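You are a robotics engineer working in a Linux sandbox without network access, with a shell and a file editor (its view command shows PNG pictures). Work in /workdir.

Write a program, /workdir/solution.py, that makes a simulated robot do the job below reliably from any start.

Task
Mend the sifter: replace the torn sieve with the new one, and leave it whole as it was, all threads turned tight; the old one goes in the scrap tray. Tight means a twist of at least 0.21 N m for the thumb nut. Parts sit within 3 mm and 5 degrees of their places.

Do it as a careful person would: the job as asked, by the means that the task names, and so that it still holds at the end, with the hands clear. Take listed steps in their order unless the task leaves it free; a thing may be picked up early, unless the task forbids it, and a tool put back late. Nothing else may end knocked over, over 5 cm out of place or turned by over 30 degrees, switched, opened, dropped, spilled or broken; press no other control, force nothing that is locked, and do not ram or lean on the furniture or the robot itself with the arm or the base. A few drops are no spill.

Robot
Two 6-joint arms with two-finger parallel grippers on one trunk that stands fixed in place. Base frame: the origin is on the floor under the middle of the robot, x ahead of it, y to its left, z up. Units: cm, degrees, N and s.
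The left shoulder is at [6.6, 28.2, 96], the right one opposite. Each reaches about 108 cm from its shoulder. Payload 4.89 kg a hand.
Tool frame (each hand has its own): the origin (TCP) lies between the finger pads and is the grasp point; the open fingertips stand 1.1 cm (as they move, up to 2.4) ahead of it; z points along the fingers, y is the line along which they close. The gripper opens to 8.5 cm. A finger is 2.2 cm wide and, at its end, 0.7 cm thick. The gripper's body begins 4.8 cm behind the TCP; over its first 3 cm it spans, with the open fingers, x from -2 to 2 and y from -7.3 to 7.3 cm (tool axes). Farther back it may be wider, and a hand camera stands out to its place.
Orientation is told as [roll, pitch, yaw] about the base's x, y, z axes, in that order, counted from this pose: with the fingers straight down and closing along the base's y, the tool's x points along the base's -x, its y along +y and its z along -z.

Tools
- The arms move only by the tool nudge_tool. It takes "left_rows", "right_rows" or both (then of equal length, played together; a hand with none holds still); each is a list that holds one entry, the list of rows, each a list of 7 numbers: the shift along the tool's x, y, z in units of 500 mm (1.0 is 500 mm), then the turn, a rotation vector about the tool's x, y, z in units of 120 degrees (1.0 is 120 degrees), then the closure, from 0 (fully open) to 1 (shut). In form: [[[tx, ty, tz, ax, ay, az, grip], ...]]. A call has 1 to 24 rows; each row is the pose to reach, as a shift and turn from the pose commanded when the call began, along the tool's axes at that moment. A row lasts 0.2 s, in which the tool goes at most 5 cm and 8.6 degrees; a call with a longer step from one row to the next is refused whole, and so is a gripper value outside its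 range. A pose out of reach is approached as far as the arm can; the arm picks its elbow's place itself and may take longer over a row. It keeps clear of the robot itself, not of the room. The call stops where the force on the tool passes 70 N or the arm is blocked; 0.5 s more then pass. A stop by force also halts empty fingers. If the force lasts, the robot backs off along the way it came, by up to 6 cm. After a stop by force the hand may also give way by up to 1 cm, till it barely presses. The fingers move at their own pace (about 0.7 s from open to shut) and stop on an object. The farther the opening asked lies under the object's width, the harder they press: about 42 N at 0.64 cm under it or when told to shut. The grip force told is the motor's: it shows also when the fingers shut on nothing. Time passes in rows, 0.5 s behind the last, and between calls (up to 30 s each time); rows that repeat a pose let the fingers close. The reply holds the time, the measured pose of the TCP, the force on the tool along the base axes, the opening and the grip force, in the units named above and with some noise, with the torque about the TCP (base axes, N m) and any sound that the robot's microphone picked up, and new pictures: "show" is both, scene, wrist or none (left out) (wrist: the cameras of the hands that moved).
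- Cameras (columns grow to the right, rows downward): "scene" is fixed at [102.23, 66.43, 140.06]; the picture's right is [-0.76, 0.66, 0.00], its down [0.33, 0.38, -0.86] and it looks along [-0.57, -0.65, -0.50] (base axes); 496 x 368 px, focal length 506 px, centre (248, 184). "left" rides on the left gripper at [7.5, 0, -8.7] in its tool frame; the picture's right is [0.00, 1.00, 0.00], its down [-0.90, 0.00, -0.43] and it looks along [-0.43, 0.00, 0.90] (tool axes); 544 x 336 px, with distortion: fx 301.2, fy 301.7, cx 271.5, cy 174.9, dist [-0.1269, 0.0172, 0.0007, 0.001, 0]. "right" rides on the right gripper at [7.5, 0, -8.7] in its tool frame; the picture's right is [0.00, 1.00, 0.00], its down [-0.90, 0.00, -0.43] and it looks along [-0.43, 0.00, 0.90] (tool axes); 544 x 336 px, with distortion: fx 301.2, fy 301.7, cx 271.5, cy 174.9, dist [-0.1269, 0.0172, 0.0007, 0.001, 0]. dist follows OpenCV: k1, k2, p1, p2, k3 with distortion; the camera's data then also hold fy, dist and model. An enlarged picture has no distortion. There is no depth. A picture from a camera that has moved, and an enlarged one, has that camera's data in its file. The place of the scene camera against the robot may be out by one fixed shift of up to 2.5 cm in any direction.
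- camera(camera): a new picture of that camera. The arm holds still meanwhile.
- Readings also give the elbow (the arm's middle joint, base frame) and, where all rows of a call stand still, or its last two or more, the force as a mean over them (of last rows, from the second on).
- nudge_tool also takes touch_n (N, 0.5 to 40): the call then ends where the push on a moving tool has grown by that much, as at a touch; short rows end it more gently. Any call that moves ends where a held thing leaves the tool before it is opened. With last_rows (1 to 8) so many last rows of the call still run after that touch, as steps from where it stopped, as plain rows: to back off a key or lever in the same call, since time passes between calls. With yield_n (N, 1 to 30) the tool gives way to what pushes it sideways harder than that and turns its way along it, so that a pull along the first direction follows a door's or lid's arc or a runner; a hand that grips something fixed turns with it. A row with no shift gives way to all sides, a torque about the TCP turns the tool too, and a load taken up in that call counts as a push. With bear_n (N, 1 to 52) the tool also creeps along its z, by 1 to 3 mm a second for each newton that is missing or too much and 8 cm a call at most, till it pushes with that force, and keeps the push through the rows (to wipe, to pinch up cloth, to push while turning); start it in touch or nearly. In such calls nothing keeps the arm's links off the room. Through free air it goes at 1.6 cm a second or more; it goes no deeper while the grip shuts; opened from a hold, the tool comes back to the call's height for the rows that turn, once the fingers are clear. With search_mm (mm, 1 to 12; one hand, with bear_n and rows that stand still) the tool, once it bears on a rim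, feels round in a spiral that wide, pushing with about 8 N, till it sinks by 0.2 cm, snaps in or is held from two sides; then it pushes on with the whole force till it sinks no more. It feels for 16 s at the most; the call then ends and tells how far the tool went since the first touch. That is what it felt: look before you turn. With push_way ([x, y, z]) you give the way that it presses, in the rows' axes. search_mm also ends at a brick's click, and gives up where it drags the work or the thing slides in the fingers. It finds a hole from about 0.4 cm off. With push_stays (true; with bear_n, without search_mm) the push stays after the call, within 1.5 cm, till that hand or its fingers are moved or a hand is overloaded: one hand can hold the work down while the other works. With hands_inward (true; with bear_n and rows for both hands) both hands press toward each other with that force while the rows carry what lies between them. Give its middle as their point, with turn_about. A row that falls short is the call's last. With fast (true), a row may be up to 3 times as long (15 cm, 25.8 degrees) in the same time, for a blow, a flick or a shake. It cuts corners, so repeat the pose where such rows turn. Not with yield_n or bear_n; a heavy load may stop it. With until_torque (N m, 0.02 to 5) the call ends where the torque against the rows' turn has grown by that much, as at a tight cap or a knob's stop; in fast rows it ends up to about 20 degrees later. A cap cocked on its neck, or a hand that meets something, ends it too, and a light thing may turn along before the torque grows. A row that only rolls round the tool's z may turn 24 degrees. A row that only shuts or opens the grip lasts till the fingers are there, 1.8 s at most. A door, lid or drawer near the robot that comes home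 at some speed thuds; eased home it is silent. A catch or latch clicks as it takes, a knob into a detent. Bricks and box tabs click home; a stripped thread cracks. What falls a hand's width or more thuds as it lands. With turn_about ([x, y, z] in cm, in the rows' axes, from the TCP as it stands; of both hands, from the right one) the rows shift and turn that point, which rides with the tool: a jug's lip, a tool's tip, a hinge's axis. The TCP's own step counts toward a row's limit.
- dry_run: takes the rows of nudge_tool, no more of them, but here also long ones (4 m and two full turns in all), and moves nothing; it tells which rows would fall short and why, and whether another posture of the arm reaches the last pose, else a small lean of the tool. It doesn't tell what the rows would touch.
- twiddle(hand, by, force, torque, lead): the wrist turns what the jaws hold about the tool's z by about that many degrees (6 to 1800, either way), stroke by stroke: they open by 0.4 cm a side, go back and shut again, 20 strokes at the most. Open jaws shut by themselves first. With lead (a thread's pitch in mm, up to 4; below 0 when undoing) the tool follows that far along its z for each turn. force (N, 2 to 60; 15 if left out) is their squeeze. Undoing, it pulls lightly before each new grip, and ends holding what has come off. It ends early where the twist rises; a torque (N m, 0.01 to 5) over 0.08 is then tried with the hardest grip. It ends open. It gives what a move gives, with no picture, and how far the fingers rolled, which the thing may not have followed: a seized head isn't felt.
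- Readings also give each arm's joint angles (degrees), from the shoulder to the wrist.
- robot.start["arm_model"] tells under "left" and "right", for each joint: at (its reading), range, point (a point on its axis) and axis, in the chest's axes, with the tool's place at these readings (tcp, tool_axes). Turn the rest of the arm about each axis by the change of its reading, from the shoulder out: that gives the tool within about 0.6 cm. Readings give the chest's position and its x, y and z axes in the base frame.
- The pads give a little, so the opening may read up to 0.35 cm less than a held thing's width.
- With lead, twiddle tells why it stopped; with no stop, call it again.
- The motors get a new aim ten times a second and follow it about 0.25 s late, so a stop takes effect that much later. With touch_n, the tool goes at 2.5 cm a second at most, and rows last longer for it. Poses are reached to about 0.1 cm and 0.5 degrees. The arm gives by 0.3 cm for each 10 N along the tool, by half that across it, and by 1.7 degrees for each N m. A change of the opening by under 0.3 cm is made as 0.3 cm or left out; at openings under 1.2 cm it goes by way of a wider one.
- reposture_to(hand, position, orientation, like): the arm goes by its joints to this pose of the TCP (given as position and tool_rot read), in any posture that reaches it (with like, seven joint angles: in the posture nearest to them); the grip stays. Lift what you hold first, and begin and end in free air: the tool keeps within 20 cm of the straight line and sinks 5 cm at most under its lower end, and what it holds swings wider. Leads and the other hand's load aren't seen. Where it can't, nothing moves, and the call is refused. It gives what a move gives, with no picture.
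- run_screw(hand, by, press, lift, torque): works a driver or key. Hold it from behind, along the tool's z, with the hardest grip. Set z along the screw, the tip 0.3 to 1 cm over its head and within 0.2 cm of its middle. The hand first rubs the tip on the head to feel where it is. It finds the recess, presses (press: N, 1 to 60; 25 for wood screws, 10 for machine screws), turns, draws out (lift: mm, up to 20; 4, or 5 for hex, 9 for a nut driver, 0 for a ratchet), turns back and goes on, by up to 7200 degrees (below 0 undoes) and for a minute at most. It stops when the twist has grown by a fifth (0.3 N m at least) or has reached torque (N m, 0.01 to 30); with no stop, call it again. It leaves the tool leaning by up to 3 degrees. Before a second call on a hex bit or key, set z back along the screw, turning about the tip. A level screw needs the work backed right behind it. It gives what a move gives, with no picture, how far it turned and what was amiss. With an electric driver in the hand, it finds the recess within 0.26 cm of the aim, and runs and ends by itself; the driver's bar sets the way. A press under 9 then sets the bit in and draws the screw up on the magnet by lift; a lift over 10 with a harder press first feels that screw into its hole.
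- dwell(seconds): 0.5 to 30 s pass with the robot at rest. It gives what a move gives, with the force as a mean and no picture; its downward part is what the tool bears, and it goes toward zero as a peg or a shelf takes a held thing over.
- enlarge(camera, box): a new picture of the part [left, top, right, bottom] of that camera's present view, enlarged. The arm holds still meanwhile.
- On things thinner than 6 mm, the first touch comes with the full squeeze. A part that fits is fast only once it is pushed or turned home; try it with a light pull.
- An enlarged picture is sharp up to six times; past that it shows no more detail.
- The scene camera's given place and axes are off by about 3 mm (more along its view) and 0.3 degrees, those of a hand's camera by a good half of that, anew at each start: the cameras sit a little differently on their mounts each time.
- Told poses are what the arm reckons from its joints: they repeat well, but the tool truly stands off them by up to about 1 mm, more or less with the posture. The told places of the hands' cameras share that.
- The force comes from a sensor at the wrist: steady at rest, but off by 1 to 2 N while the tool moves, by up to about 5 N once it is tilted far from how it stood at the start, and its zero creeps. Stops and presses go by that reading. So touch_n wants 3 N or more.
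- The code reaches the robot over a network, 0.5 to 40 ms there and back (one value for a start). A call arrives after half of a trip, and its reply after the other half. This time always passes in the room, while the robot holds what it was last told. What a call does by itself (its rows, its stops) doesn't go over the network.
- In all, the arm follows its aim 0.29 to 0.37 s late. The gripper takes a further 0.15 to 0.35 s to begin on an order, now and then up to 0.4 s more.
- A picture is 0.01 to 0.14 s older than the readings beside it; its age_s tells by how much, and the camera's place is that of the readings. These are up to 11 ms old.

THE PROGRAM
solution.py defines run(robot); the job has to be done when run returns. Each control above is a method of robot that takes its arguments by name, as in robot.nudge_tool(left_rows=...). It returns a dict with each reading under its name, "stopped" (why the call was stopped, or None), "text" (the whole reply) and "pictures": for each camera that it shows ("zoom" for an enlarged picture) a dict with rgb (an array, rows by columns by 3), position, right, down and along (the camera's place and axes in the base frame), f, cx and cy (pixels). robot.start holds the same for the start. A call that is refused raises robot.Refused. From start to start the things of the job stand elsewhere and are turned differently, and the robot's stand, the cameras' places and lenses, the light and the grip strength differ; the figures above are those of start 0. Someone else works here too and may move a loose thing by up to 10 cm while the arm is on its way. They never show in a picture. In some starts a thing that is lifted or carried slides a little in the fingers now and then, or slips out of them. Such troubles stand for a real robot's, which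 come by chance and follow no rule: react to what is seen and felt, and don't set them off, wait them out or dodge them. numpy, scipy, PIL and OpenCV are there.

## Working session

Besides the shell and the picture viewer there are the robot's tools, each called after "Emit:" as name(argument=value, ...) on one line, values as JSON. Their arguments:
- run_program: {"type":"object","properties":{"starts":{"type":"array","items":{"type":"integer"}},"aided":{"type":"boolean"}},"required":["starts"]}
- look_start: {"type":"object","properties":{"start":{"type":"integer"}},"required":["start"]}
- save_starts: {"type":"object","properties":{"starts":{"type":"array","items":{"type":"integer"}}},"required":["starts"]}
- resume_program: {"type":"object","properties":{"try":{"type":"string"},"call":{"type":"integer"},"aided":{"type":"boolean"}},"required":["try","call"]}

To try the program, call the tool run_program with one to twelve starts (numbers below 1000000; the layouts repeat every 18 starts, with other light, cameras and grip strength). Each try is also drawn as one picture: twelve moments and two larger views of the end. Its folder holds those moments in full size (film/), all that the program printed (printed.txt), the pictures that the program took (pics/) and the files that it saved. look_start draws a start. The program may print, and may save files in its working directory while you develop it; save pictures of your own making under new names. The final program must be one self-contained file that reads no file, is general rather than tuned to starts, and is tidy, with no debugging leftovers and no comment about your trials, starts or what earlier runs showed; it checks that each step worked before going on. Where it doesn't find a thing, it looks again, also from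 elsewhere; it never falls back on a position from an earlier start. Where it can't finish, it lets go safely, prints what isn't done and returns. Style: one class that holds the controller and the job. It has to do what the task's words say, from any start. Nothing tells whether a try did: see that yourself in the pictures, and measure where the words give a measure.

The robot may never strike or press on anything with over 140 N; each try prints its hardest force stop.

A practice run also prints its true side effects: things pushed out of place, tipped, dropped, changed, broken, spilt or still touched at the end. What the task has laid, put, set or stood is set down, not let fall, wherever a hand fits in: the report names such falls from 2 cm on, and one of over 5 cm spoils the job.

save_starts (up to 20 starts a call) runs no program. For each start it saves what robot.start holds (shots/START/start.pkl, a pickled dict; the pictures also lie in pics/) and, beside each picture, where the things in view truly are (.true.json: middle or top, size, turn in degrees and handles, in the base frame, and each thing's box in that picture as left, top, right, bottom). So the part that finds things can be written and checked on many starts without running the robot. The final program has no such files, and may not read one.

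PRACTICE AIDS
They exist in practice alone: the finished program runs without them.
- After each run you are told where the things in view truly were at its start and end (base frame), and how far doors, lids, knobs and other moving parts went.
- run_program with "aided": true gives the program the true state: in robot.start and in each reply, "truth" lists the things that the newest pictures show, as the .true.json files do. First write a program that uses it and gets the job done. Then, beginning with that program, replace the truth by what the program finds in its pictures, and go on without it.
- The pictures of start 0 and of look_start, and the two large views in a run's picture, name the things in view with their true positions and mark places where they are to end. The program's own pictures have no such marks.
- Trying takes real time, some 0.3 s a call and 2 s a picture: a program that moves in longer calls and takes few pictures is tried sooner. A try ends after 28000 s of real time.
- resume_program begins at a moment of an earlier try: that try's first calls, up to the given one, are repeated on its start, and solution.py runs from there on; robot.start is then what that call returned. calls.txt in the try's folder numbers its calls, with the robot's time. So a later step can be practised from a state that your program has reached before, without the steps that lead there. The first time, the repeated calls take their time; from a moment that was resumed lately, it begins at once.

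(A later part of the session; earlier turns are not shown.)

Emit:
run_program(starts=[4012,4013,4014,4015,4016,4017,4018,4019,4020,4021,4022,4023], aided=true)

```text
start 4012: the program ran to its end; ended at 1679 s after 749 calls; force stops 0; side effects: none; picture: runs/052_start4012/film.png
truly, at the start (base frame, cm): sifter stand middle [64.6, 2.9, 86.0], turned -18.0 degrees; sieve pan middle [64.6, 2.9, 79.7], turned -18.0 degrees; blue sieve middle [64.6, 2.9, 82.9], turned -18.0 degrees; new sieve middle [56.8, 32.6, 77.9], turned -139.0 degrees; red sieve middle [64.6, 2.9, 89.3], turned -18.0 degrees; sieve lid middle [64.6, 2.9, 92.2], turned -18.0 degrees; clamp bar middle [64.6, 2.9, 94.4], turned -18.0 degrees; thumb nut middle [57.0, 5.3, 95.9], turned -18.0 degrees; thumb nut middle [72.2, 0.5, 95.9], turned -18.0 degrees; torn sieve middle [64.6, 2.9, 86.1], turned -18.0 degrees; scrap tray top [83.4, -8.5, 76.4], turned -45.0 degrees
truly, at the end (base frame, cm): sifter stand middle [64.7, 2.9, 86.0], turned -18.0 degrees; sieve pan middle [64.6, 2.8, 79.7], turned -18.0 degrees; blue sieve middle [64.6, 2.8, 82.9], turned -18.0 degrees; new sieve middle [64.6, 2.8, 86.2], turned -156.0 degrees; red sieve middle [64.6, 2.8, 89.4], turned -18.0 degrees; sieve lid middle [64.6, 2.9, 92.2], turned -18.0 degrees; clamp bar middle [64.7, 2.8, 94.4], turned -18.0 degrees; thumb nut middle [57.1, 5.3, 95.9], turned -156.0 degrees; thumb nut middle [72.3, 0.4, 95.9], turned 129.0 degrees; torn sieve middle [83.2, -8.6, 78.3], turned -94.0 degrees; scrap tray top [83.4, -8.5, 76.4], turned -45.0 degrees

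start 4013: the program ran to its end; ended at 1775 s after 513 calls; force stops 8, the hardest at 193 N; side effects: none; picture: runs/052_start4013/film.png
truly, at the start (base frame, cm): sifter stand middle [79.7, 4.4, 86.0], turned -51.0 degrees; sieve pan middle [79.7, 4.4, 79.7], turned -51.0 degrees; blue sieve middle [79.7, 4.4, 82.9], turned -51.0 degrees; new sieve middle [82.7, 24.7, 77.9], turned 7.0 degrees; red sieve middle [79.7, 4.4, 89.3], turned -51.0 degrees; sieve lid middle [79.7, 4.4, 92.2], turned -51.0 degrees; clamp bar middle [79.7, 4.4, 94.4], turned -51.0 degrees; thumb nut middle [74.6, 10.6, 95.9], turned -51.0 degrees; thumb nut middle [84.7, -1.8, 95.9], turned -51.0 degrees; torn sieve middle [79.7, 4.4, 86.1], turned -51.0 degrees; scrap tray top [101.1, -12.0, 76.4], turned -45.0 degrees
truly, at the end (base frame, cm): sifter stand middle [67.6, 13.0, 86.0], turned -87.0 degrees; sieve pan middle [71.3, 15.5, 80.3], turned -84.0 degrees; blue sieve middle [71.6, 15.7, 83.4], turned -85.0 degrees; new sieve middle [82.7, 24.7, 77.9], turned 7.0 degrees; red sieve middle [72.3, 16.2, 89.8], turned -84.0 degrees; sieve lid middle [72.6, 16.4, 92.6], turned -77.0 degrees; clamp bar middle [60.8, 8.2, 93.4], turned -24.0 degrees; thumb nut middle [72.1, 28.7, 76.8], turned 14.0 degrees; thumb nut middle [68.1, 5.0, 96.4], turned -86.0 degrees; torn sieve middle [71.9, 16.0, 86.6], turned -85.0 degrees; scrap tray top [101.1, -12.0, 76.4], turned -45.0 degrees
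Giving up: could not unscrew the second nut.

start 4014: the program ran to its end; ended at 1349 s after 614 calls; force stops 0; side effects: none; picture: runs/052_start4014/film.png
truly, at the start (base frame, cm): sifter stand middle [55.7, 17.3, 86.0], turned -62.0 degrees; sieve pan middle [55.7, 17.3, 79.7], turned -62.0 degrees; blue sieve middle [55.7, 17.3, 82.9], turned -62.0 degrees; new sieve middle [36.6, 32.4, 77.9], turned -114.0 degrees; red sieve middle [55.7, 17.3, 89.3], turned -62.0 degrees; sieve lid middle [55.7, 17.3, 92.2], turned -62.0 degrees; clamp bar middle [55.7, 17.3, 94.4], turned -62.0 degrees; thumb nut middle [51.8, 24.4, 95.9], turned -62.0 degrees; thumb nut middle [59.5, 10.3, 95.9], turned -62.0 degrees; torn sieve middle [55.7, 17.3, 86.1], turned -62.0 degrees; scrap tray top [79.9, -5.0, 76.4], turned -45.0 degrees
truly, at the end (base frame, cm): sifter stand middle [55.6, 17.6, 86.0], turned -63.0 degrees; sieve pan middle [55.5, 17.6, 79.7], turned -63.0 degrees; blue sieve middle [55.5, 17.7, 82.9], turned -63.0 degrees; new sieve middle [55.5, 17.7, 86.1], turned 180.0 degrees; red sieve middle [55.5, 17.7, 89.3], turned -107.0 degrees; sieve lid middle [55.6, 17.6, 92.2], turned 99.0 degrees; clamp bar middle [55.7, 17.6, 94.4], turned -63.0 degrees; thumb nut middle [51.9, 24.7, 95.9], turned 27.0 degrees; thumb nut middle [59.3, 10.5, 95.9], turned -174.0 degrees; torn sieve middle [79.7, -5.1, 78.3], turned -73.0 degrees; scrap tray top [79.9, -5.0, 76.4], turned -45.0 degrees

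start 4015: the program ran to its end; ended at 758 s after 248 calls; force stops 0; side effects: none; picture: runs/052_start4015/film.png
truly, at the start (base frame, cm): sifter stand middle [83.1, 21.3, 86.0], turned -122.0 degrees; sieve pan middle [83.1, 21.3, 79.7], turned -122.0 degrees; blue sieve middle [83.1, 21.3, 82.9], turned -122.0 degrees; new sieve middle [60.6, 24.7, 77.9], turned 167.0 degrees; red sieve middle [83.1, 21.3, 89.3], turned -122.0 degrees; sieve lid middle [83.1, 21.3, 92.2], turned -122.0 degrees; clamp bar middle [83.1, 21.3, 94.4], turned -122.0 degrees; thumb nut middle [87.4, 28.1, 95.9], turned -122.0 degrees; thumb nut middle [78.8, 14.6, 95.9], turned -122.0 degrees; torn sieve middle [83.1, 21.3, 86.1], turned -122.0 degrees; scrap tray top [94.0, -12.0, 76.4], turned -45.0 degrees
truly, at the end (base frame, cm): sifter stand middle [83.2, 21.5, 86.0], turned -122.0 degrees; sieve pan middle [83.2, 21.5, 79.7], turned -122.0 degrees; blue sieve middle [83.2, 21.5, 82.9], turned -122.0 degrees; new sieve middle [60.6, 24.7, 77.9], turned 167.0 degrees; red sieve middle [83.2, 21.5, 89.3], turned -122.0 degrees; sieve lid middle [83.2, 21.5, 92.2], turned -121.0 degrees; clamp bar middle [83.1, 21.5, 94.4], turned -122.0 degrees; thumb nut middle [81.1, 29.4, 78.6], turned -64.0 degrees; thumb nut middle [73.3, 36.9, 76.8], turned -39.0 degrees; torn sieve middle [83.2, 21.5, 86.1], turned -122.0 degrees; scrap tray top [94.0, -12.0, 76.4], turned -45.0 degrees
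Giving up: dev: looping.

start 4016: the program ran to its end; ended at 1420 s after 641 calls; force stops 0; side effects: none; picture: runs/052_start4016/film.png
truly, at the start (base frame, cm): sifter stand middle [66.5, 19.6, 86.0], turned -53.0 degrees; sieve pan middle [66.5, 19.6, 79.7], turned -53.0 degrees; blue sieve middle [66.5, 19.6, 82.9], turned -53.0 degrees; new sieve middle [50.2, 37.3, 77.9], turned 60.0 degrees; red sieve middle [66.5, 19.6, 89.3], turned -53.0 degrees; sieve lid middle [66.5, 19.6, 92.2], turned -53.0 degrees; clamp bar middle [66.5, 19.6, 94.4], turned -53.0 degrees; thumb nut middle [61.7, 26.0, 95.9], turned -53.0 degrees; thumb nut middle [71.4, 13.3, 95.9], turned -53.0 degrees; torn sieve middle [66.5, 19.6, 86.1], turned -53.0 degrees; scrap tray top [87.0, -5.0, 76.4], turned -45.0 degrees
truly, at the end (base frame, cm): sifter stand middle [66.4, 19.7, 86.0], turned -53.0 degrees; sieve pan middle [66.4, 19.8, 79.7], turned -54.0 degrees; blue sieve middle [66.5, 19.8, 82.9], turned -54.0 degrees; new sieve middle [66.5, 19.8, 86.1], turned 6.0 degrees; red sieve middle [66.5, 19.8, 89.3], turned -54.0 degrees; sieve lid middle [66.5, 19.9, 92.2], turned -54.0 degrees; clamp bar middle [66.5, 19.7, 94.4], turned 127.0 degrees; thumb nut middle [61.7, 26.2, 95.9], turned 29.0 degrees; thumb nut middle [71.2, 13.3, 95.9], turned -173.0 degrees; torn sieve middle [86.9, -4.6, 78.3], turned -94.0 degrees; scrap tray top [87.0, -5.0, 76.4], turned -45.0 degrees

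start 4017: the program ran to its end; ended at 1348 s after 622 calls; force stops 0; side effects: none; picture: runs/052_start4017/film.png
truly, at the start (base frame, cm): sifter stand middle [56.5, 10.3, 86.0], turned -14.0 degrees; sieve pan middle [56.5, 10.3, 79.7], turned -14.0 degrees; blue sieve middle [56.5, 10.3, 82.9], turned -14.0 degrees; new sieve middle [68.1, 35.9, 77.9], turned -71.0 degrees; red sieve middle [56.5, 10.3, 89.3], turned -14.0 degrees; sieve lid middle [56.5, 10.3, 92.2], turned -14.0 degrees; clamp bar middle [56.5, 10.3, 94.4], turned -14.0 degrees; thumb nut middle [48.7, 12.2, 95.9], turned -14.0 degrees; thumb nut middle [64.3, 8.4, 95.9], turned -14.0 degrees; torn sieve middle [56.5, 10.3, 86.1], turned -14.0 degrees; scrap tray top [79.9, -5.0, 76.4], turned -45.0 degrees
truly, at the end (base frame, cm): sifter stand middle [56.3, 10.2, 86.0], turned -15.0 degrees; sieve pan middle [56.3, 10.2, 79.7], turned -15.0 degrees; blue sieve middle [56.3, 10.2, 82.9], turned -15.0 degrees; new sieve middle [56.3, 10.2, 86.1], turned -88.0 degrees; red sieve middle [56.3, 10.2, 89.3], turned -176.0 degrees; sieve lid middle [56.2, 10.2, 92.2], turned -176.0 degrees; clamp bar middle [56.3, 10.1, 94.4], turned -15.0 degrees; thumb nut middle [48.6, 12.2, 95.9], turned 103.0 degrees; thumb nut middle [64.1, 8.1, 95.9], turned 70.0 degrees; torn sieve middle [79.6, -5.0, 78.3], turned -36.0 degrees; scrap tray top [79.9, -5.0, 76.4], turned -45.0 degrees

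start 4018: the program ran to its end; ended at 1134 s after 566 calls; force stops 0; side effects: none; picture: runs/052_start4018/film.png
truly, at the start (base frame, cm): sifter stand middle [61.1, 11.4, 86.0], turned -112.0 degrees; sieve pan middle [61.1, 11.4, 79.7], turned -112.0 degrees; blue sieve middle [61.1, 11.4, 82.9], turned -112.0 degrees; new sieve middle [40.4, 22.3, 77.9], turned -3.0 degrees; red sieve middle [61.1, 11.4, 89.3], turned -112.0 degrees; sieve lid middle [61.1, 11.4, 92.2], turned -112.0 degrees; clamp bar middle [61.1, 11.4, 94.4], turned -112.0 degrees; thumb nut middle [64.1, 18.8, 95.9], turned -112.0 degrees; thumb nut middle [58.2, 3.9, 95.9], turned -112.0 degrees; torn sieve middle [61.1, 11.4, 86.1], turned -112.0 degrees; scrap tray top [79.9, -12.0, 76.4], turned -45.0 degrees
truly, at the end (base frame, cm): sifter stand middle [61.2, 11.6, 86.0], turned -113.0 degrees; sieve pan middle [61.1, 11.7, 79.7], turned -113.0 degrees; blue sieve middle [61.1, 11.7, 82.9], turned -113.0 degrees; new sieve middle [61.1, 11.7, 86.1], turned 65.0 degrees; red sieve middle [61.2, 11.7, 89.3], turned -8.0 degrees; sieve lid middle [61.2, 11.7, 92.2], turned -113.0 degrees; clamp bar middle [61.3, 11.6, 94.5], turned -112.0 degrees; thumb nut middle [64.3, 19.0, 95.9], turned -28.0 degrees; thumb nut middle [58.2, 4.2, 96.0], turned 170.0 degrees; torn sieve middle [79.9, -11.7, 78.3], turned -175.0 degrees; scrap tray top [79.9, -12.0, 76.4], turned -45.0 degrees

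start 4019: the program ran to its end; ended at 1001 s after 347 calls; force stops 0; side effects: none; picture: runs/052_start4019/film.png
truly, at the start (base frame, cm): sifter stand middle [65.0, 9.4, 86.0], turned -31.0 degrees; sieve pan middle [65.0, 9.4, 79.7], turned -31.0 degrees; blue sieve middle [65.0, 9.4, 82.9], turned -31.0 degrees; new sieve middle [49.8, 29.5, 77.9], turned -17.0 degrees; red sieve middle [65.0, 9.4, 89.3], turned -31.0 degrees; sieve lid middle [65.0, 9.4, 92.2], turned -31.0 degrees; clamp bar middle [65.0, 9.4, 94.4], turned -31.0 degrees; thumb nut middle [58.1, 13.5, 95.9], turned -31.0 degrees; thumb nut middle [71.9, 5.3, 95.9], turned -31.0 degrees; torn sieve middle [65.0, 9.4, 86.1], turned -31.0 degrees; scrap tray top [87.0, -5.0, 76.4], turned -45.0 degrees
truly, at the end (base frame, cm): sifter stand middle [65.0, 9.4, 86.0], turned -31.0 degrees; sieve pan middle [65.0, 9.4, 79.7], turned -31.0 degrees; blue sieve middle [65.0, 9.4, 82.9], turned -31.0 degrees; new sieve middle [49.8, 29.5, 77.9], turned -17.0 degrees; red sieve middle [65.0, 9.4, 89.3], turned -31.0 degrees; sieve lid middle [65.0, 9.4, 92.2], turned -31.0 degrees; clamp bar middle [68.1, 18.2, 76.7], turned -29.0 degrees; thumb nut middle [66.3, 32.1, 76.8], turned 102.0 degrees; thumb nut middle [60.0, 29.0, 76.8], turned 85.0 degrees; torn sieve middle [65.0, 9.4, 86.1], turned -31.0 degrees; scrap tray top [87.0, -5.0, 76.4], turned -45.0 degrees
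Giving up: dev: looping.

start 4020: the program ran to its end; ended at 3191 s after 1392 calls; force stops 0; side effects: none; picture: runs/052_start4020/film.png
truly, at the start (base frame, cm): sifter stand middle [74.5, 17.3, 86.0], turned -101.0 degrees; sieve pan middle [74.5, 17.3, 79.7], turned -101.0 degrees; blue sieve middle [74.5, 17.3, 82.9], turned -101.0 degrees; new sieve middle [66.9, 40.7, 77.9], turned -91.0 degrees; red sieve middle [74.5, 17.3, 89.3], turned -101.0 degrees; sieve lid middle [74.5, 17.3, 92.2], turned -101.0 degrees; clamp bar middle [74.5, 17.3, 94.4], turned -101.0 degrees; thumb nut middle [76.0, 25.2, 95.9], turned -101.0 degrees; thumb nut middle [73.0, 9.5, 95.9], turned -101.0 degrees; torn sieve middle [74.5, 17.3, 86.1], turned -101.0 degrees; scrap tray top [101.1, -5.0, 76.4], turned -45.0 degrees
truly, at the end (base frame, cm): sifter stand middle [74.5, 17.3, 86.0], turned -100.0 degrees; sieve pan middle [74.4, 17.2, 79.8], turned -100.0 degrees; blue sieve middle [74.4, 17.2, 83.0], turned -100.0 degrees; new sieve middle [66.9, 40.7, 77.9], turned -91.0 degrees; red sieve middle [74.5, 17.6, 90.1], turned -71.0 degrees; sieve lid middle [87.9, 57.1, 77.5], turned -79.0 degrees; clamp bar middle [92.0, 38.2, 76.7], turned -75.0 degrees; thumb nut middle [84.7, 35.2, 76.8], turned -10.0 degrees; thumb nut middle [77.8, 35.2, 76.8], turned -26.0 degrees; torn sieve middle [74.4, 17.2, 86.2], turned -100.0 degrees; scrap tray top [101.1, -5.0, 76.4], turned -45.0 degrees
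Giving up: dev: looping.

start 4021: the program ran to its end; ended at 1295 s after 653 calls; force stops 0; side effects: none; picture: runs/052_start4021/film.png
truly, at the start (base frame, cm): sifter stand middle [80.9, 12.7, 86.0], turned -100.0 degrees; sieve pan middle [80.9, 12.7, 79.7], turned -100.0 degrees; blue sieve middle [80.9, 12.7, 82.9], turned -100.0 degrees; new sieve middle [61.4, 25.7, 77.9], turned -5.0 degrees; red sieve middle [80.9, 12.7, 89.3], turned -100.0 degrees; sieve lid middle [80.9, 12.7, 92.2], turned -100.0 degrees; clamp bar middle [80.9, 12.7, 94.4], turned -100.0 degrees; thumb nut middle [82.3, 20.6, 95.9], turned -100.0 degrees; thumb nut middle [79.5, 4.8, 95.9], turned -100.0 degrees; torn sieve middle [80.9, 12.7, 86.1], turned -100.0 degrees; scrap tray top [101.1, -5.0, 76.4], turned -45.0 degrees
truly, at the end (base frame, cm): sifter stand middle [80.9, 12.6, 86.0], turned -102.0 degrees; sieve pan middle [80.9, 12.7, 79.7], turned -102.0 degrees; blue sieve middle [80.9, 12.7, 82.9], turned -102.0 degrees; new sieve middle [80.9, 12.7, 86.1], turned 75.0 degrees; red sieve middle [80.9, 12.8, 89.3], turned -1.0 degrees; sieve lid middle [80.9, 12.8, 92.2], turned -99.0 degrees; clamp bar middle [80.9, 12.7, 94.4], turned -101.0 degrees; thumb nut middle [82.5, 20.5, 95.9], turned 156.0 degrees; thumb nut middle [79.3, 4.8, 95.9], turned 132.0 degrees; torn sieve middle [100.9, -5.2, 78.3], turned -132.0 degrees

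start 4022: the program ran to its end; ended at 1146 s after 555 calls; force stops 0; side effects: none; picture: runs/052_start4022/film.png
truly, at the start (base frame, cm): sifter stand middle [64.7, 14.8, 86.0], turned 3.0 degrees; sieve pan middle [64.7, 14.8, 79.7], turned 3.0 degrees; blue sieve middle [64.7, 14.8, 82.9], turned 3.0 degrees; new sieve middle [42.6, 26.3, 77.9], turned -178.0 degrees; red sieve middle [64.7, 14.8, 89.3], turned 3.0 degrees; sieve lid middle [64.7, 14.8, 92.2], turned 3.0 degrees; clamp bar middle [64.7, 14.8, 94.4], turned 3.0 degrees; thumb nut middle [56.7, 14.3, 95.9], turned 3.0 degrees; thumb nut middle [72.6, 15.2, 95.9], turned 3.0 degrees; torn sieve middle [64.7, 14.8, 86.1], turned 3.0 degrees; scrap tray top [79.9, -5.0, 76.4], turned -45.0 degrees
truly, at the end (base frame, cm): sifter stand middle [64.8, 14.9, 86.0], turned 2.0 degrees; sieve pan middle [64.7, 15.0, 79.7], turned 2.0 degrees; blue sieve middle [64.7, 15.0, 82.9], turned 2.0 degrees; new sieve middle [64.7, 15.0, 86.1], turned -177.0 degrees; red sieve middle [64.7, 15.0, 89.3], turned 20.0 degrees; sieve lid middle [64.8, 15.0, 92.2], turned 2.0 degrees; clamp bar middle [64.7, 14.9, 94.4], turned 2.0 degrees; thumb nut middle [56.8, 14.6, 95.9], turned 87.0 degrees; thumb nut middle [72.7, 15.2, 95.9], turned -109.0 degrees; torn sieve middle [79.7, -5.0, 78.3], turned -16.0 degrees; scrap tray top [79.9, -5.0, 76.4], turned -45.0 degrees

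start 4023: the program ran to its end; ended at 576 s after 191 calls; force stops 0; side effects: none; picture: runs/052_start4023/film.png
truly, at the start (base frame, cm): sifter stand middle [86.1, 20.0, 86.0], turned -79.0 degrees; sieve pan middle [86.1, 20.0, 79.7], turned -79.0 degrees; blue sieve middle [86.1, 20.0, 82.9], turned -79.0 degrees; new sieve middle [66.0, 31.1, 77.9], turned 165.0 degrees; red sieve middle [86.1, 20.0, 89.3], turned -79.0 degrees; sieve lid middle [86.1, 20.0, 92.2], turned -79.0 degrees; clamp bar middle [86.1, 20.0, 94.4], turned -79.0 degrees; thumb nut middle [84.5, 27.9, 95.9], turned -79.0 degrees; thumb nut middle [87.6, 12.2, 95.9], turned -79.0 degrees; torn sieve middle [86.1, 20.0, 86.1], turned -79.0 degrees; scrap tray top [94.0, -5.0, 76.4], turned -45.0 degrees
truly, at the end (base frame, cm): sifter stand middle [86.1, 20.1, 86.0], turned -79.0 degrees; sieve pan middle [86.1, 20.1, 79.7], turned -79.0 degrees; blue sieve middle [86.1, 20.1, 82.9], turned -79.0 degrees; new sieve middle [66.0, 31.1, 77.9], turned 165.0 degrees; red sieve middle [86.1, 20.1, 89.3], turned -79.0 degrees; sieve lid middle [86.1, 20.1, 92.2], turned -79.0 degrees; clamp bar middle [86.1, 20.1, 94.4], turned -79.0 degrees; thumb nut middle [79.9, 37.0, 76.8], turned 2.0 degrees; thumb nut middle [93.5, 26.5, 77.5], turned 106.0 degrees; torn sieve middle [86.1, 20.1, 86.1], turned -79.0 degrees; scrap tray top [94.0, -5.0, 76.4], turned -45.0 degrees
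Giving up: dev: looping.
```

```bash
cd /workdir; ls; wc -l src/*.py; ls runs | tail -20
```

```text
dev
lg.sh
mk.sh
mont.py
pics
runs
shots
solution.py
src
start0
summ.py
  112 src/0_head.py
  138 src/1_job.py
  120 src/2_threads.py
  155 src/3_handling.py
  240 src/4_finding.py
  227 src/5_planning.py
   69 src/6_motion.py
  253 src/7_vision.py
  111 src/8_geom.py
 1425 total
051_start4005
051_start4006
051_start4007
051_start4008
051_start4009
051_start4010
051_start4011
051_start7018
052_start4012
052_start4013
052_start4014
052_start4015
052_start4016
052_start4017
052_start4018
052_start4019
052_start4020
052_start4021
052_start4022
052_start4023
```

```bash
cd /workdir; cat src/0_head.py src/1_job.py src/2_threads.py
```

```text
"""Mend the sifter: take it apart, scrap the torn sieve and rebuild it with the new one.

Lengths are in cm and angles in degrees. Poses are 4 x 4 matrices in the base frame. A part's
origin is the middle of its top. A hand's origin is its TCP, with z from the fingers up to the
wrist, y along the closing line and x away from the camera. A grip is the hand's pose in the
frame of the part. One arm works at a time while the other waits at its side.
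"""
import itertools
import math
from types import SimpleNamespace

import cv2
import numpy as np
from numpy.linalg import inv, norm
from scipy.optimize import least_squares
from scipy.spatial.transform import Rotation

# The robot.
TOOL_AXES = np.diag([-1.0, 1.0, -1.0, 1.0])
UPPER_ARM, FOREARM, ARM_OFFSET, WRIST_LINK, HAND_LENGTH = 42.5, 39.2, 13.3, 10.0, 24.2
WRIST_RANGE = 168.0
EASY_REACH = 86.0
FULL_OPENING = 8.5
FINGERTIP, FINGER_WIDTH = 2.5, 2.2
PINCH = 1.8

# The sifter, and the table that it stands on.
TABLE = 76.0
ROD_OFFSET = 8.0
ROD_TOP = TABLE + 20.0
NUT_TOP = TABLE + 20.7
BAR_TOP = TABLE + 19.1
LID_TOP = TABLE + 17.7
TOP_RIM = TABLE + 15.3
SIEVE_STEP = 3.2
TRAY_FLOOR = TABLE + 0.4
THREAD_PITCH = 0.125
THREAD_TURNS = 6.2
SEAT_TORQUE, SLIP_TORQUE, FULL_TORQUE = 0.12, 0.26, 0.34

# The ways that a dropped nut may lie, each a quarter turn on from the one before.
NUT_LIES = ("nut", "nut on edge", "upturned nut")

# The red, green and blue of the fingers, by which each camera's colour cast is judged.
FINGER_COLOUR = (1.08, 1.0, 0.97)

# Colours as lowest and highest hue, saturation and value.
GREY = ((-180, 0.0, 0.1), (180, 0.25, 1.0))
DULL = ((-180, 0.0, 0.2), (180, 0.45, 1.0))
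PALE = ((15, 0.1, 0.45), (65, 0.6, 1.0))
RED = ((-25, 0.25, 0.2), (14, 1.0, 1.0))
WOOD = ((15, 0.3, 0.12), (45, 0.9, 1.0))

# The share of a thing's outline that a picture has to bear out.
GLIMPSED, CLEARLY_SEEN, BEYOND_DOUBT = 0.55, 0.65, 0.76

# How far a picture of a held part may be out, along and about the part's axes.
LARGEST_BIAS = (0.4, 0.4, 0.5, 2.5, 2.5, 2.5)

# The rolls and pitches from which a thing that may lie askew is fitted.
TILTS = ((0, 0), (15, 0), (-15, 0), (0, 15), (0, -15))

# How far round the sifter, and round where it fell, a thing may lie propped up on another.
HEAP_REACH = 10

# The map of the table: its corner and its size, in cells of 1 cm.
MAP_CORNER, MAP_SIZE = (10, -90), (120, 180)


class SifterMender:
    """Controls both arms and does the job.

    A step that is worth another go raises InterruptedError; RuntimeError ends the job.
    """

    def __init__(self, robot):
        self.robot = robot
        self.state = robot.start
        self.shapes = self._make_shapes()
        self.arms = [self._make_arm("left", 1), self._make_arm("right", -1)]
        self.arm = self.arms[1]
        self.held = self.grip = self.bias = None
        self.stand = self.table_room = None
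        self.snags = []

        def thing(name, shape, top=None, x=0.0, mounted=True):
            seat = None if top is None else self._pose(x=x, z=top)
            lies = [self.shapes[lie] for lie in (NUT_LIES if shape == "nut" else [shape])]
            return SimpleNamespace(name=name, shape=lies[0], lies=lies, seat=seat, misses=0,
                                   mounted=mounted, lost=False, pose=None, spot=None)

        self.nuts = [thing("first nut", "nut", NUT_TOP, -ROD_OFFSET),
                     thing("second nut", "nut", NUT_TOP, ROD_OFFSET)]
        self.bar = thing("clamp bar", "bar", BAR_TOP)
        self.lid = thing("lid", "lid", LID_TOP)
        self.upper = thing("upper sieve", "sieve", TOP_RIM)
        self.torn = thing("torn sieve", "torn sieve", TOP_RIM - SIEVE_STEP)
        self.lower = thing("lower sieve", "sieve", TOP_RIM - 2 * SIEVE_STEP)
        self.new = thing("new sieve", "sieve", TOP_RIM - SIEVE_STEP, mounted=False)
        self.tray = thing("scrap tray", "tray", mounted=False)
        self.things = [*self.nuts, self.bar, self.lid, self.upper, self.torn, self.new,
                       self.lower, self.tray]

    def _make_arm(self, name, side):
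        start, chest = self.state, np.array(self.state["chest axes"]).T
        hand = self._pose(*start[f"{name}_position"], *start[f"{name}_tool_rot"])
        base = start["chest position"] + chest @ start["arm_model"][name]["point"][0]
        return SimpleNamespace(
            name=name, side=side, base=base, opening=FULL_OPENING, lens=start["pictures"][name],
            mount=inv(hand) @ self._camera_pose(start["pictures"][name]), correction=None,
            gains=None, home=self._pose(*base + (36, 6 * side, 24)))

    # ---- The job

    def run(self):
        covers = [self.bar, self.lid, self.upper]
        steps = [("find the sifter, the new sieve and the tray", self._survey)]
        steps += [(f"unscrew the {nut.name}", self._unscrew, nut) for nut in self.nuts]
        steps += [(f"take off the {part.name}", self._park, part) for part in covers]
        steps += [("put the torn sieve in the tray", self._scrap)]
        steps += [(f"put on the {part.name}", self._mount, part)
                  for part in (self.new, *covers[::-1])]
        steps += [(f"screw the {nut.name} tight", self._screw_on, nut) for nut in self.nuts]
        try:
            while steps:
                self._attempt(*steps[0])
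                print("Done:", steps.pop(0)[0])
        except (RuntimeError, InterruptedError, self.robot.Refused) as error:
            print(f"Giving up: {error}. Not done:", "; ".join(step[0] for step in steps))
        self._withdraw()

    def _attempt(self, title, step, *arguments):
        """Do a step, going on from wherever a mishap has left the part."""
        for attempt in range(1, 16):
            try:
                for thing in self.things:
                    if thing.lost:
                        self._search(thing)
                if self.held and attempt % 4 == 0:
                    self._park(self.held)
                return step(*arguments)
            except InterruptedError as error:
                print(f"Trying again to {title}: {error}")
        raise RuntimeError(f"could not {title}")

    def _withdraw(self):
        """Set down whatever is still held and take the hand clear."""
        for action in (lambda: self._park(self.held), self._release):
            try:
                if self.held:
                    action()
            except (RuntimeError, InterruptedError, self.robot.Refused) as error:
                print("While letting go:", error)
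        try:
            self._travel(self.arm.home)
        except (InterruptedError, self.robot.Refused) as error:
            print("While withdrawing:", error)

    def _survey(self):
        """Find the things of the job, map the bare table and set aside a spot for each part."""
        wanted = [(self.nuts[0].shape, NUT_TOP)]
        wanted += [(thing.shape, TABLE + thing.shape.height) for thing in (self.new, self.tray)]
        views, found = [], [[], [], []]
        for arm in self.arms:
            self._use(arm)
            for view in self._sweep():
                views.append(view)
                for sightings, (shape, z) in zip(found, wanted):
                    sightings += self._detect(view, shape, self._centre_of(view, z), 35)
            stand = self._pair(found[0], found[0])
            if stand is not None and all(found):
                break
        else:
            raise InterruptedError("something is not in sight")
        self._set_stand(stand)
        self.new.pose, self.tray.pose = (max(seen, key=lambda s: s[1])[0] for seen in found[1:])
        self._map_table(views)
        if not self._plan(self.torn, self._tray_places(), self._choices(self.torn)):
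            self._reserve(self.torn, self.arms)
        for nut in self.nuts:
            self._reserve(nut, [self._plan_turning(nut).arm])
        for part in (self.bar, self.upper, self.lid):
            self._reserve(part, [self._nearest_arm(part)])

    def _park(self, part):
        """Set a part down on its spot on the table."""
        if part.spot is None:
            self._reserve(part, [self.arm if self.held else self._nearest_arm(part)])
        spot = self._at_height(part.spot, TABLE + part.shape.height)
        places = self._turns(spot, part.lies[0].period)
        self._fetch(part, places, self._choices(part), relay=False)
        score, place = self._easiest(self.arm, part, self.grip, places)
        if score == -math.inf or self._set_down(place) > 1.0:
            self._block(part)
            raise InterruptedError(f"the spot for the {part.name} is not free")
        self._release()
        self._confirm(part, place, 1.5)

    def _scrap(self):
        torn, tray = self.torn, self.tray
        self._fetch(torn, self._tray_places(), self._choices(torn))
        self._sight(tray, 5.0)
        score, place = self._easiest(self.arm, torn, self.grip, self._tray_places())
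        if score == -math.inf or self._set_down(place) > 0.8:
            raise InterruptedError("the sieve does not reach the floor of the tray")
        self._release()
        torn.spot = None
        self._confirm(torn, place, 1.5)

    def _tray_places(self):
        return self._turns(self._at_height(self.tray.pose, TRAY_FLOOR + self.torn.shape.height), 0)

    def _mount(self, part):
        """Nest a sieve or the lid in the sieve below, or pass the bar over the rods."""
        self._fetch(part, [self.stand @ part.seat], self._choices(part, exact=True))
        self._travel(self._hover(self.stand @ part.seat @ self.grip))
        if part is self.bar:
            self._sight_stand()
            place, lead_in = self.stand @ part.seat, ROD_TOP - LID_TOP
        else:
            below = self._top_part()
            self._sight(below)
            place, lead_in = self._at_height(below.pose, part.seat[2, 3]), 0.7
        aim = self._pose(x=(0.0, 0.15, -0.15)[part.misses % 3])
        if self._set_down(place @ aim, lead_in) > 0.48:
            part.misses += 1
            raise InterruptedError(f"the {part.name} does not go home")
        self._release()
        self._confirm(part, place, 0.3)
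        part.mounted, part.spot = True, None

    def _unscrew(self, nut):
        if nut.mounted:
            work = self._plan_turning(nut)
            self._surround(nut, work, work.low)
            self._run_off(nut, work)
        self._park(nut)

    def _screw_on(self, nut):
        work = self._plan_turning(nut)
        if nut.mounted:
            self._surround(nut, work, work.high)
        else:
            self._start_thread(nut, work)
        tight = self._run_on(nut, work)
        self._release()
        if not tight:
            self._unscrew(nut)
            raise InterruptedError(f"the {nut.name} does not tighten on the bar")

    # ---- Threads

    def _surround(self, nut, work, yaw):
        """Bring the open fingers round a nut on its rod."""
        self._use(work.arm)
        for _ in range(3):
            nut.pose = self._with_yaw(nut.pose, yaw)
            if self._reach_for(nut, work.grip):
                return
        raise InterruptedError(f"the {nut.name} keeps moving")

    def _start_thread(self, nut, work):
        """Set a nut on its rod and give it the first turn."""
        if nut.shape is not nut.lies[0]:
            self._tip_over(nut)
            raise InterruptedError(f"the {nut.name} had to be turned over")
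        mouth = NUT_TOP + THREAD_TURNS * THREAD_PITCH
        place = self._with_yaw(self._at_height(self.stand @ nut.seat, mouth), work.high)
        self._fetch(nut, [place], [(work.arm, work.grip)])
        self._travel(self._hover(place @ self.grip))
        rod = self._inspect(*self._rod_mark(nut))
        if rod is None:
            self._sight_stand()
            raise InterruptedError("the stand has moved")
        place[:2, 3] = rod[:2, 3]
        unloaded = self._weigh()
        if abs(self._set_down(place)) > 0.45:
            raise InterruptedError(f"the {nut.name} does not rest on its rod")
        nut.pose = place
        self._turn(nut, work, -work.span, 14)
        if not self._is_caught(unloaded):
            raise InterruptedError(f"the {nut.name} has not caught the thread")
        self.held, nut.mounted, nut.spot = None, True, None

    def _run_off(self, nut, work):
        """Undo a nut stroke by stroke, until it comes away with a light pull."""
        unloaded = self._weigh()
        self._close_on(nut, 0.0)
        for _ in range(math.ceil((THREAD_TURNS + 2) * 360 / work.span)):
            self._turn(nut, work, work.span)
            if not self._is_caught(unloaded):
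                self._take(nut, work.grip)
                return self._lift()
            self._regrip(nut, work, work.low, nut.shape.squeeze)
        self._release()
        raise InterruptedError(f"the {nut.name} does not come off")

    def _run_on(self, nut, work):
        """Run a nut down its thread, slowly over the last turn. Tells if it is tight on the bar."""
        while (to_go := (nut.pose[2, 3] - NUT_TOP) / THREAD_PITCH * 360) > -720:
            self._regrip(nut, work, work.high, nut.shape.squeeze)
            angle, rate = (min(work.span, to_go - 200), 23) if to_go > 260 else (work.span, 6)
            if (self._turn(nut, work, -angle, rate, until_torque=SEAT_TORQUE)
                    and all(self._tighten(nut, work) for _ in range(2))):
                return nut.pose[2, 3] < NUT_TOP + 0.28
        return False

    def _tighten(self, nut, work):
        """Twist a nut slowly with a new, hard grip. Tells if it is tight.

        It is if it stands the full torque, or most of it while the fingers slip round.
        """
        self._regrip(nut, work, min(self._yaw_within(work) + 60, work.high), 0.0)
        preload = np.clip(self._reading("ft_torque")[2], -0.15, 0.05)
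        stopped = self._turn(nut, work, -47, 2, until_torque=float(FULL_TORQUE - preload))
        return stopped or self._reading("ft_torque")[2] > SLIP_TORQUE

    def _turn(self, nut, work, angle, rate=23, loaded=True, **options):
        """Turn the hand about a nut's axis. Tells if the twist stopped it.

        With the nut in the fingers, the hand follows the thread and applies the trim.
        """
        grip = self.grip if self.held else work.grip
        if not np.allclose(grip[:2, 2:], 0):
            rate = min(rate, 8)
        hand, lead = self._hand(), loaded * THREAD_PITCH / 360
        trim = loaded * work.trim @ hand[:3, :3] / work.span
        stopped = self._play(
            [self._pose(*trim * abs(a)) @ inv(grip) @ self._pose(z=lead * a, yaw=a) @ grip
             for a in np.linspace(0, angle, int(abs(angle) // rate) + 2)[1:]], **options)
        if stopped and "torque" not in stopped:
            self._release()
            raise InterruptedError(stopped)
        sign, change = math.copysign(1, angle), self._values(self._hand()) - self._values(hand)
        nut.pose = self._pose(z=lead * sign * ((sign * change[5] + 15) % 360 - 15)) @ nut.pose
        return bool(stopped)

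    def _regrip(self, nut, work, yaw, opening):
        """Take a new grip on a nut on its rod, at another yaw.

        The stand slides easily, so what the last stroke has dragged it by is trimmed off the next.
        """
        self._set_opening(nut.shape.width + 1.3)
        self._turn(nut, work, yaw - self._yaw_within(work), loaded=False)
        seen = self._observe(nut.shape, nut.pose, 0.7)
        if seen is not None:
            drift = seen[:3, 3] - nut.pose[:3, 3]
            work.trim = (work.trim - 0.7 * drift).clip(-0.4, 0.4)
            self._set_stand(self._pose(*drift) @ self.stand)
            nut.pose = seen
        self._follow([self._with_yaw(nut.pose, yaw) @ work.grip])
        self._close_on(nut, opening)

    def _yaw_within(self, work):
        middle = (work.low + work.high) / 2
        return middle + self._wrap(self._values(self._hand())[5] - middle)

    def _is_caught(self, unloaded):
        """Whether the thread holds the gripped nut against a light pull."""
        for _ in range(3):
            self._follow([self._pose(z=0.15) @ self._hand()], hold=3)
            if self._reading("mean force")[2] < unloaded - 3.0:
                return True
        return False

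    def _weigh(self):
        """The upward force that the wrist reads at rest."""
        self._play([np.eye(4)] * 3)
        return self._reading("mean force")[2]
```

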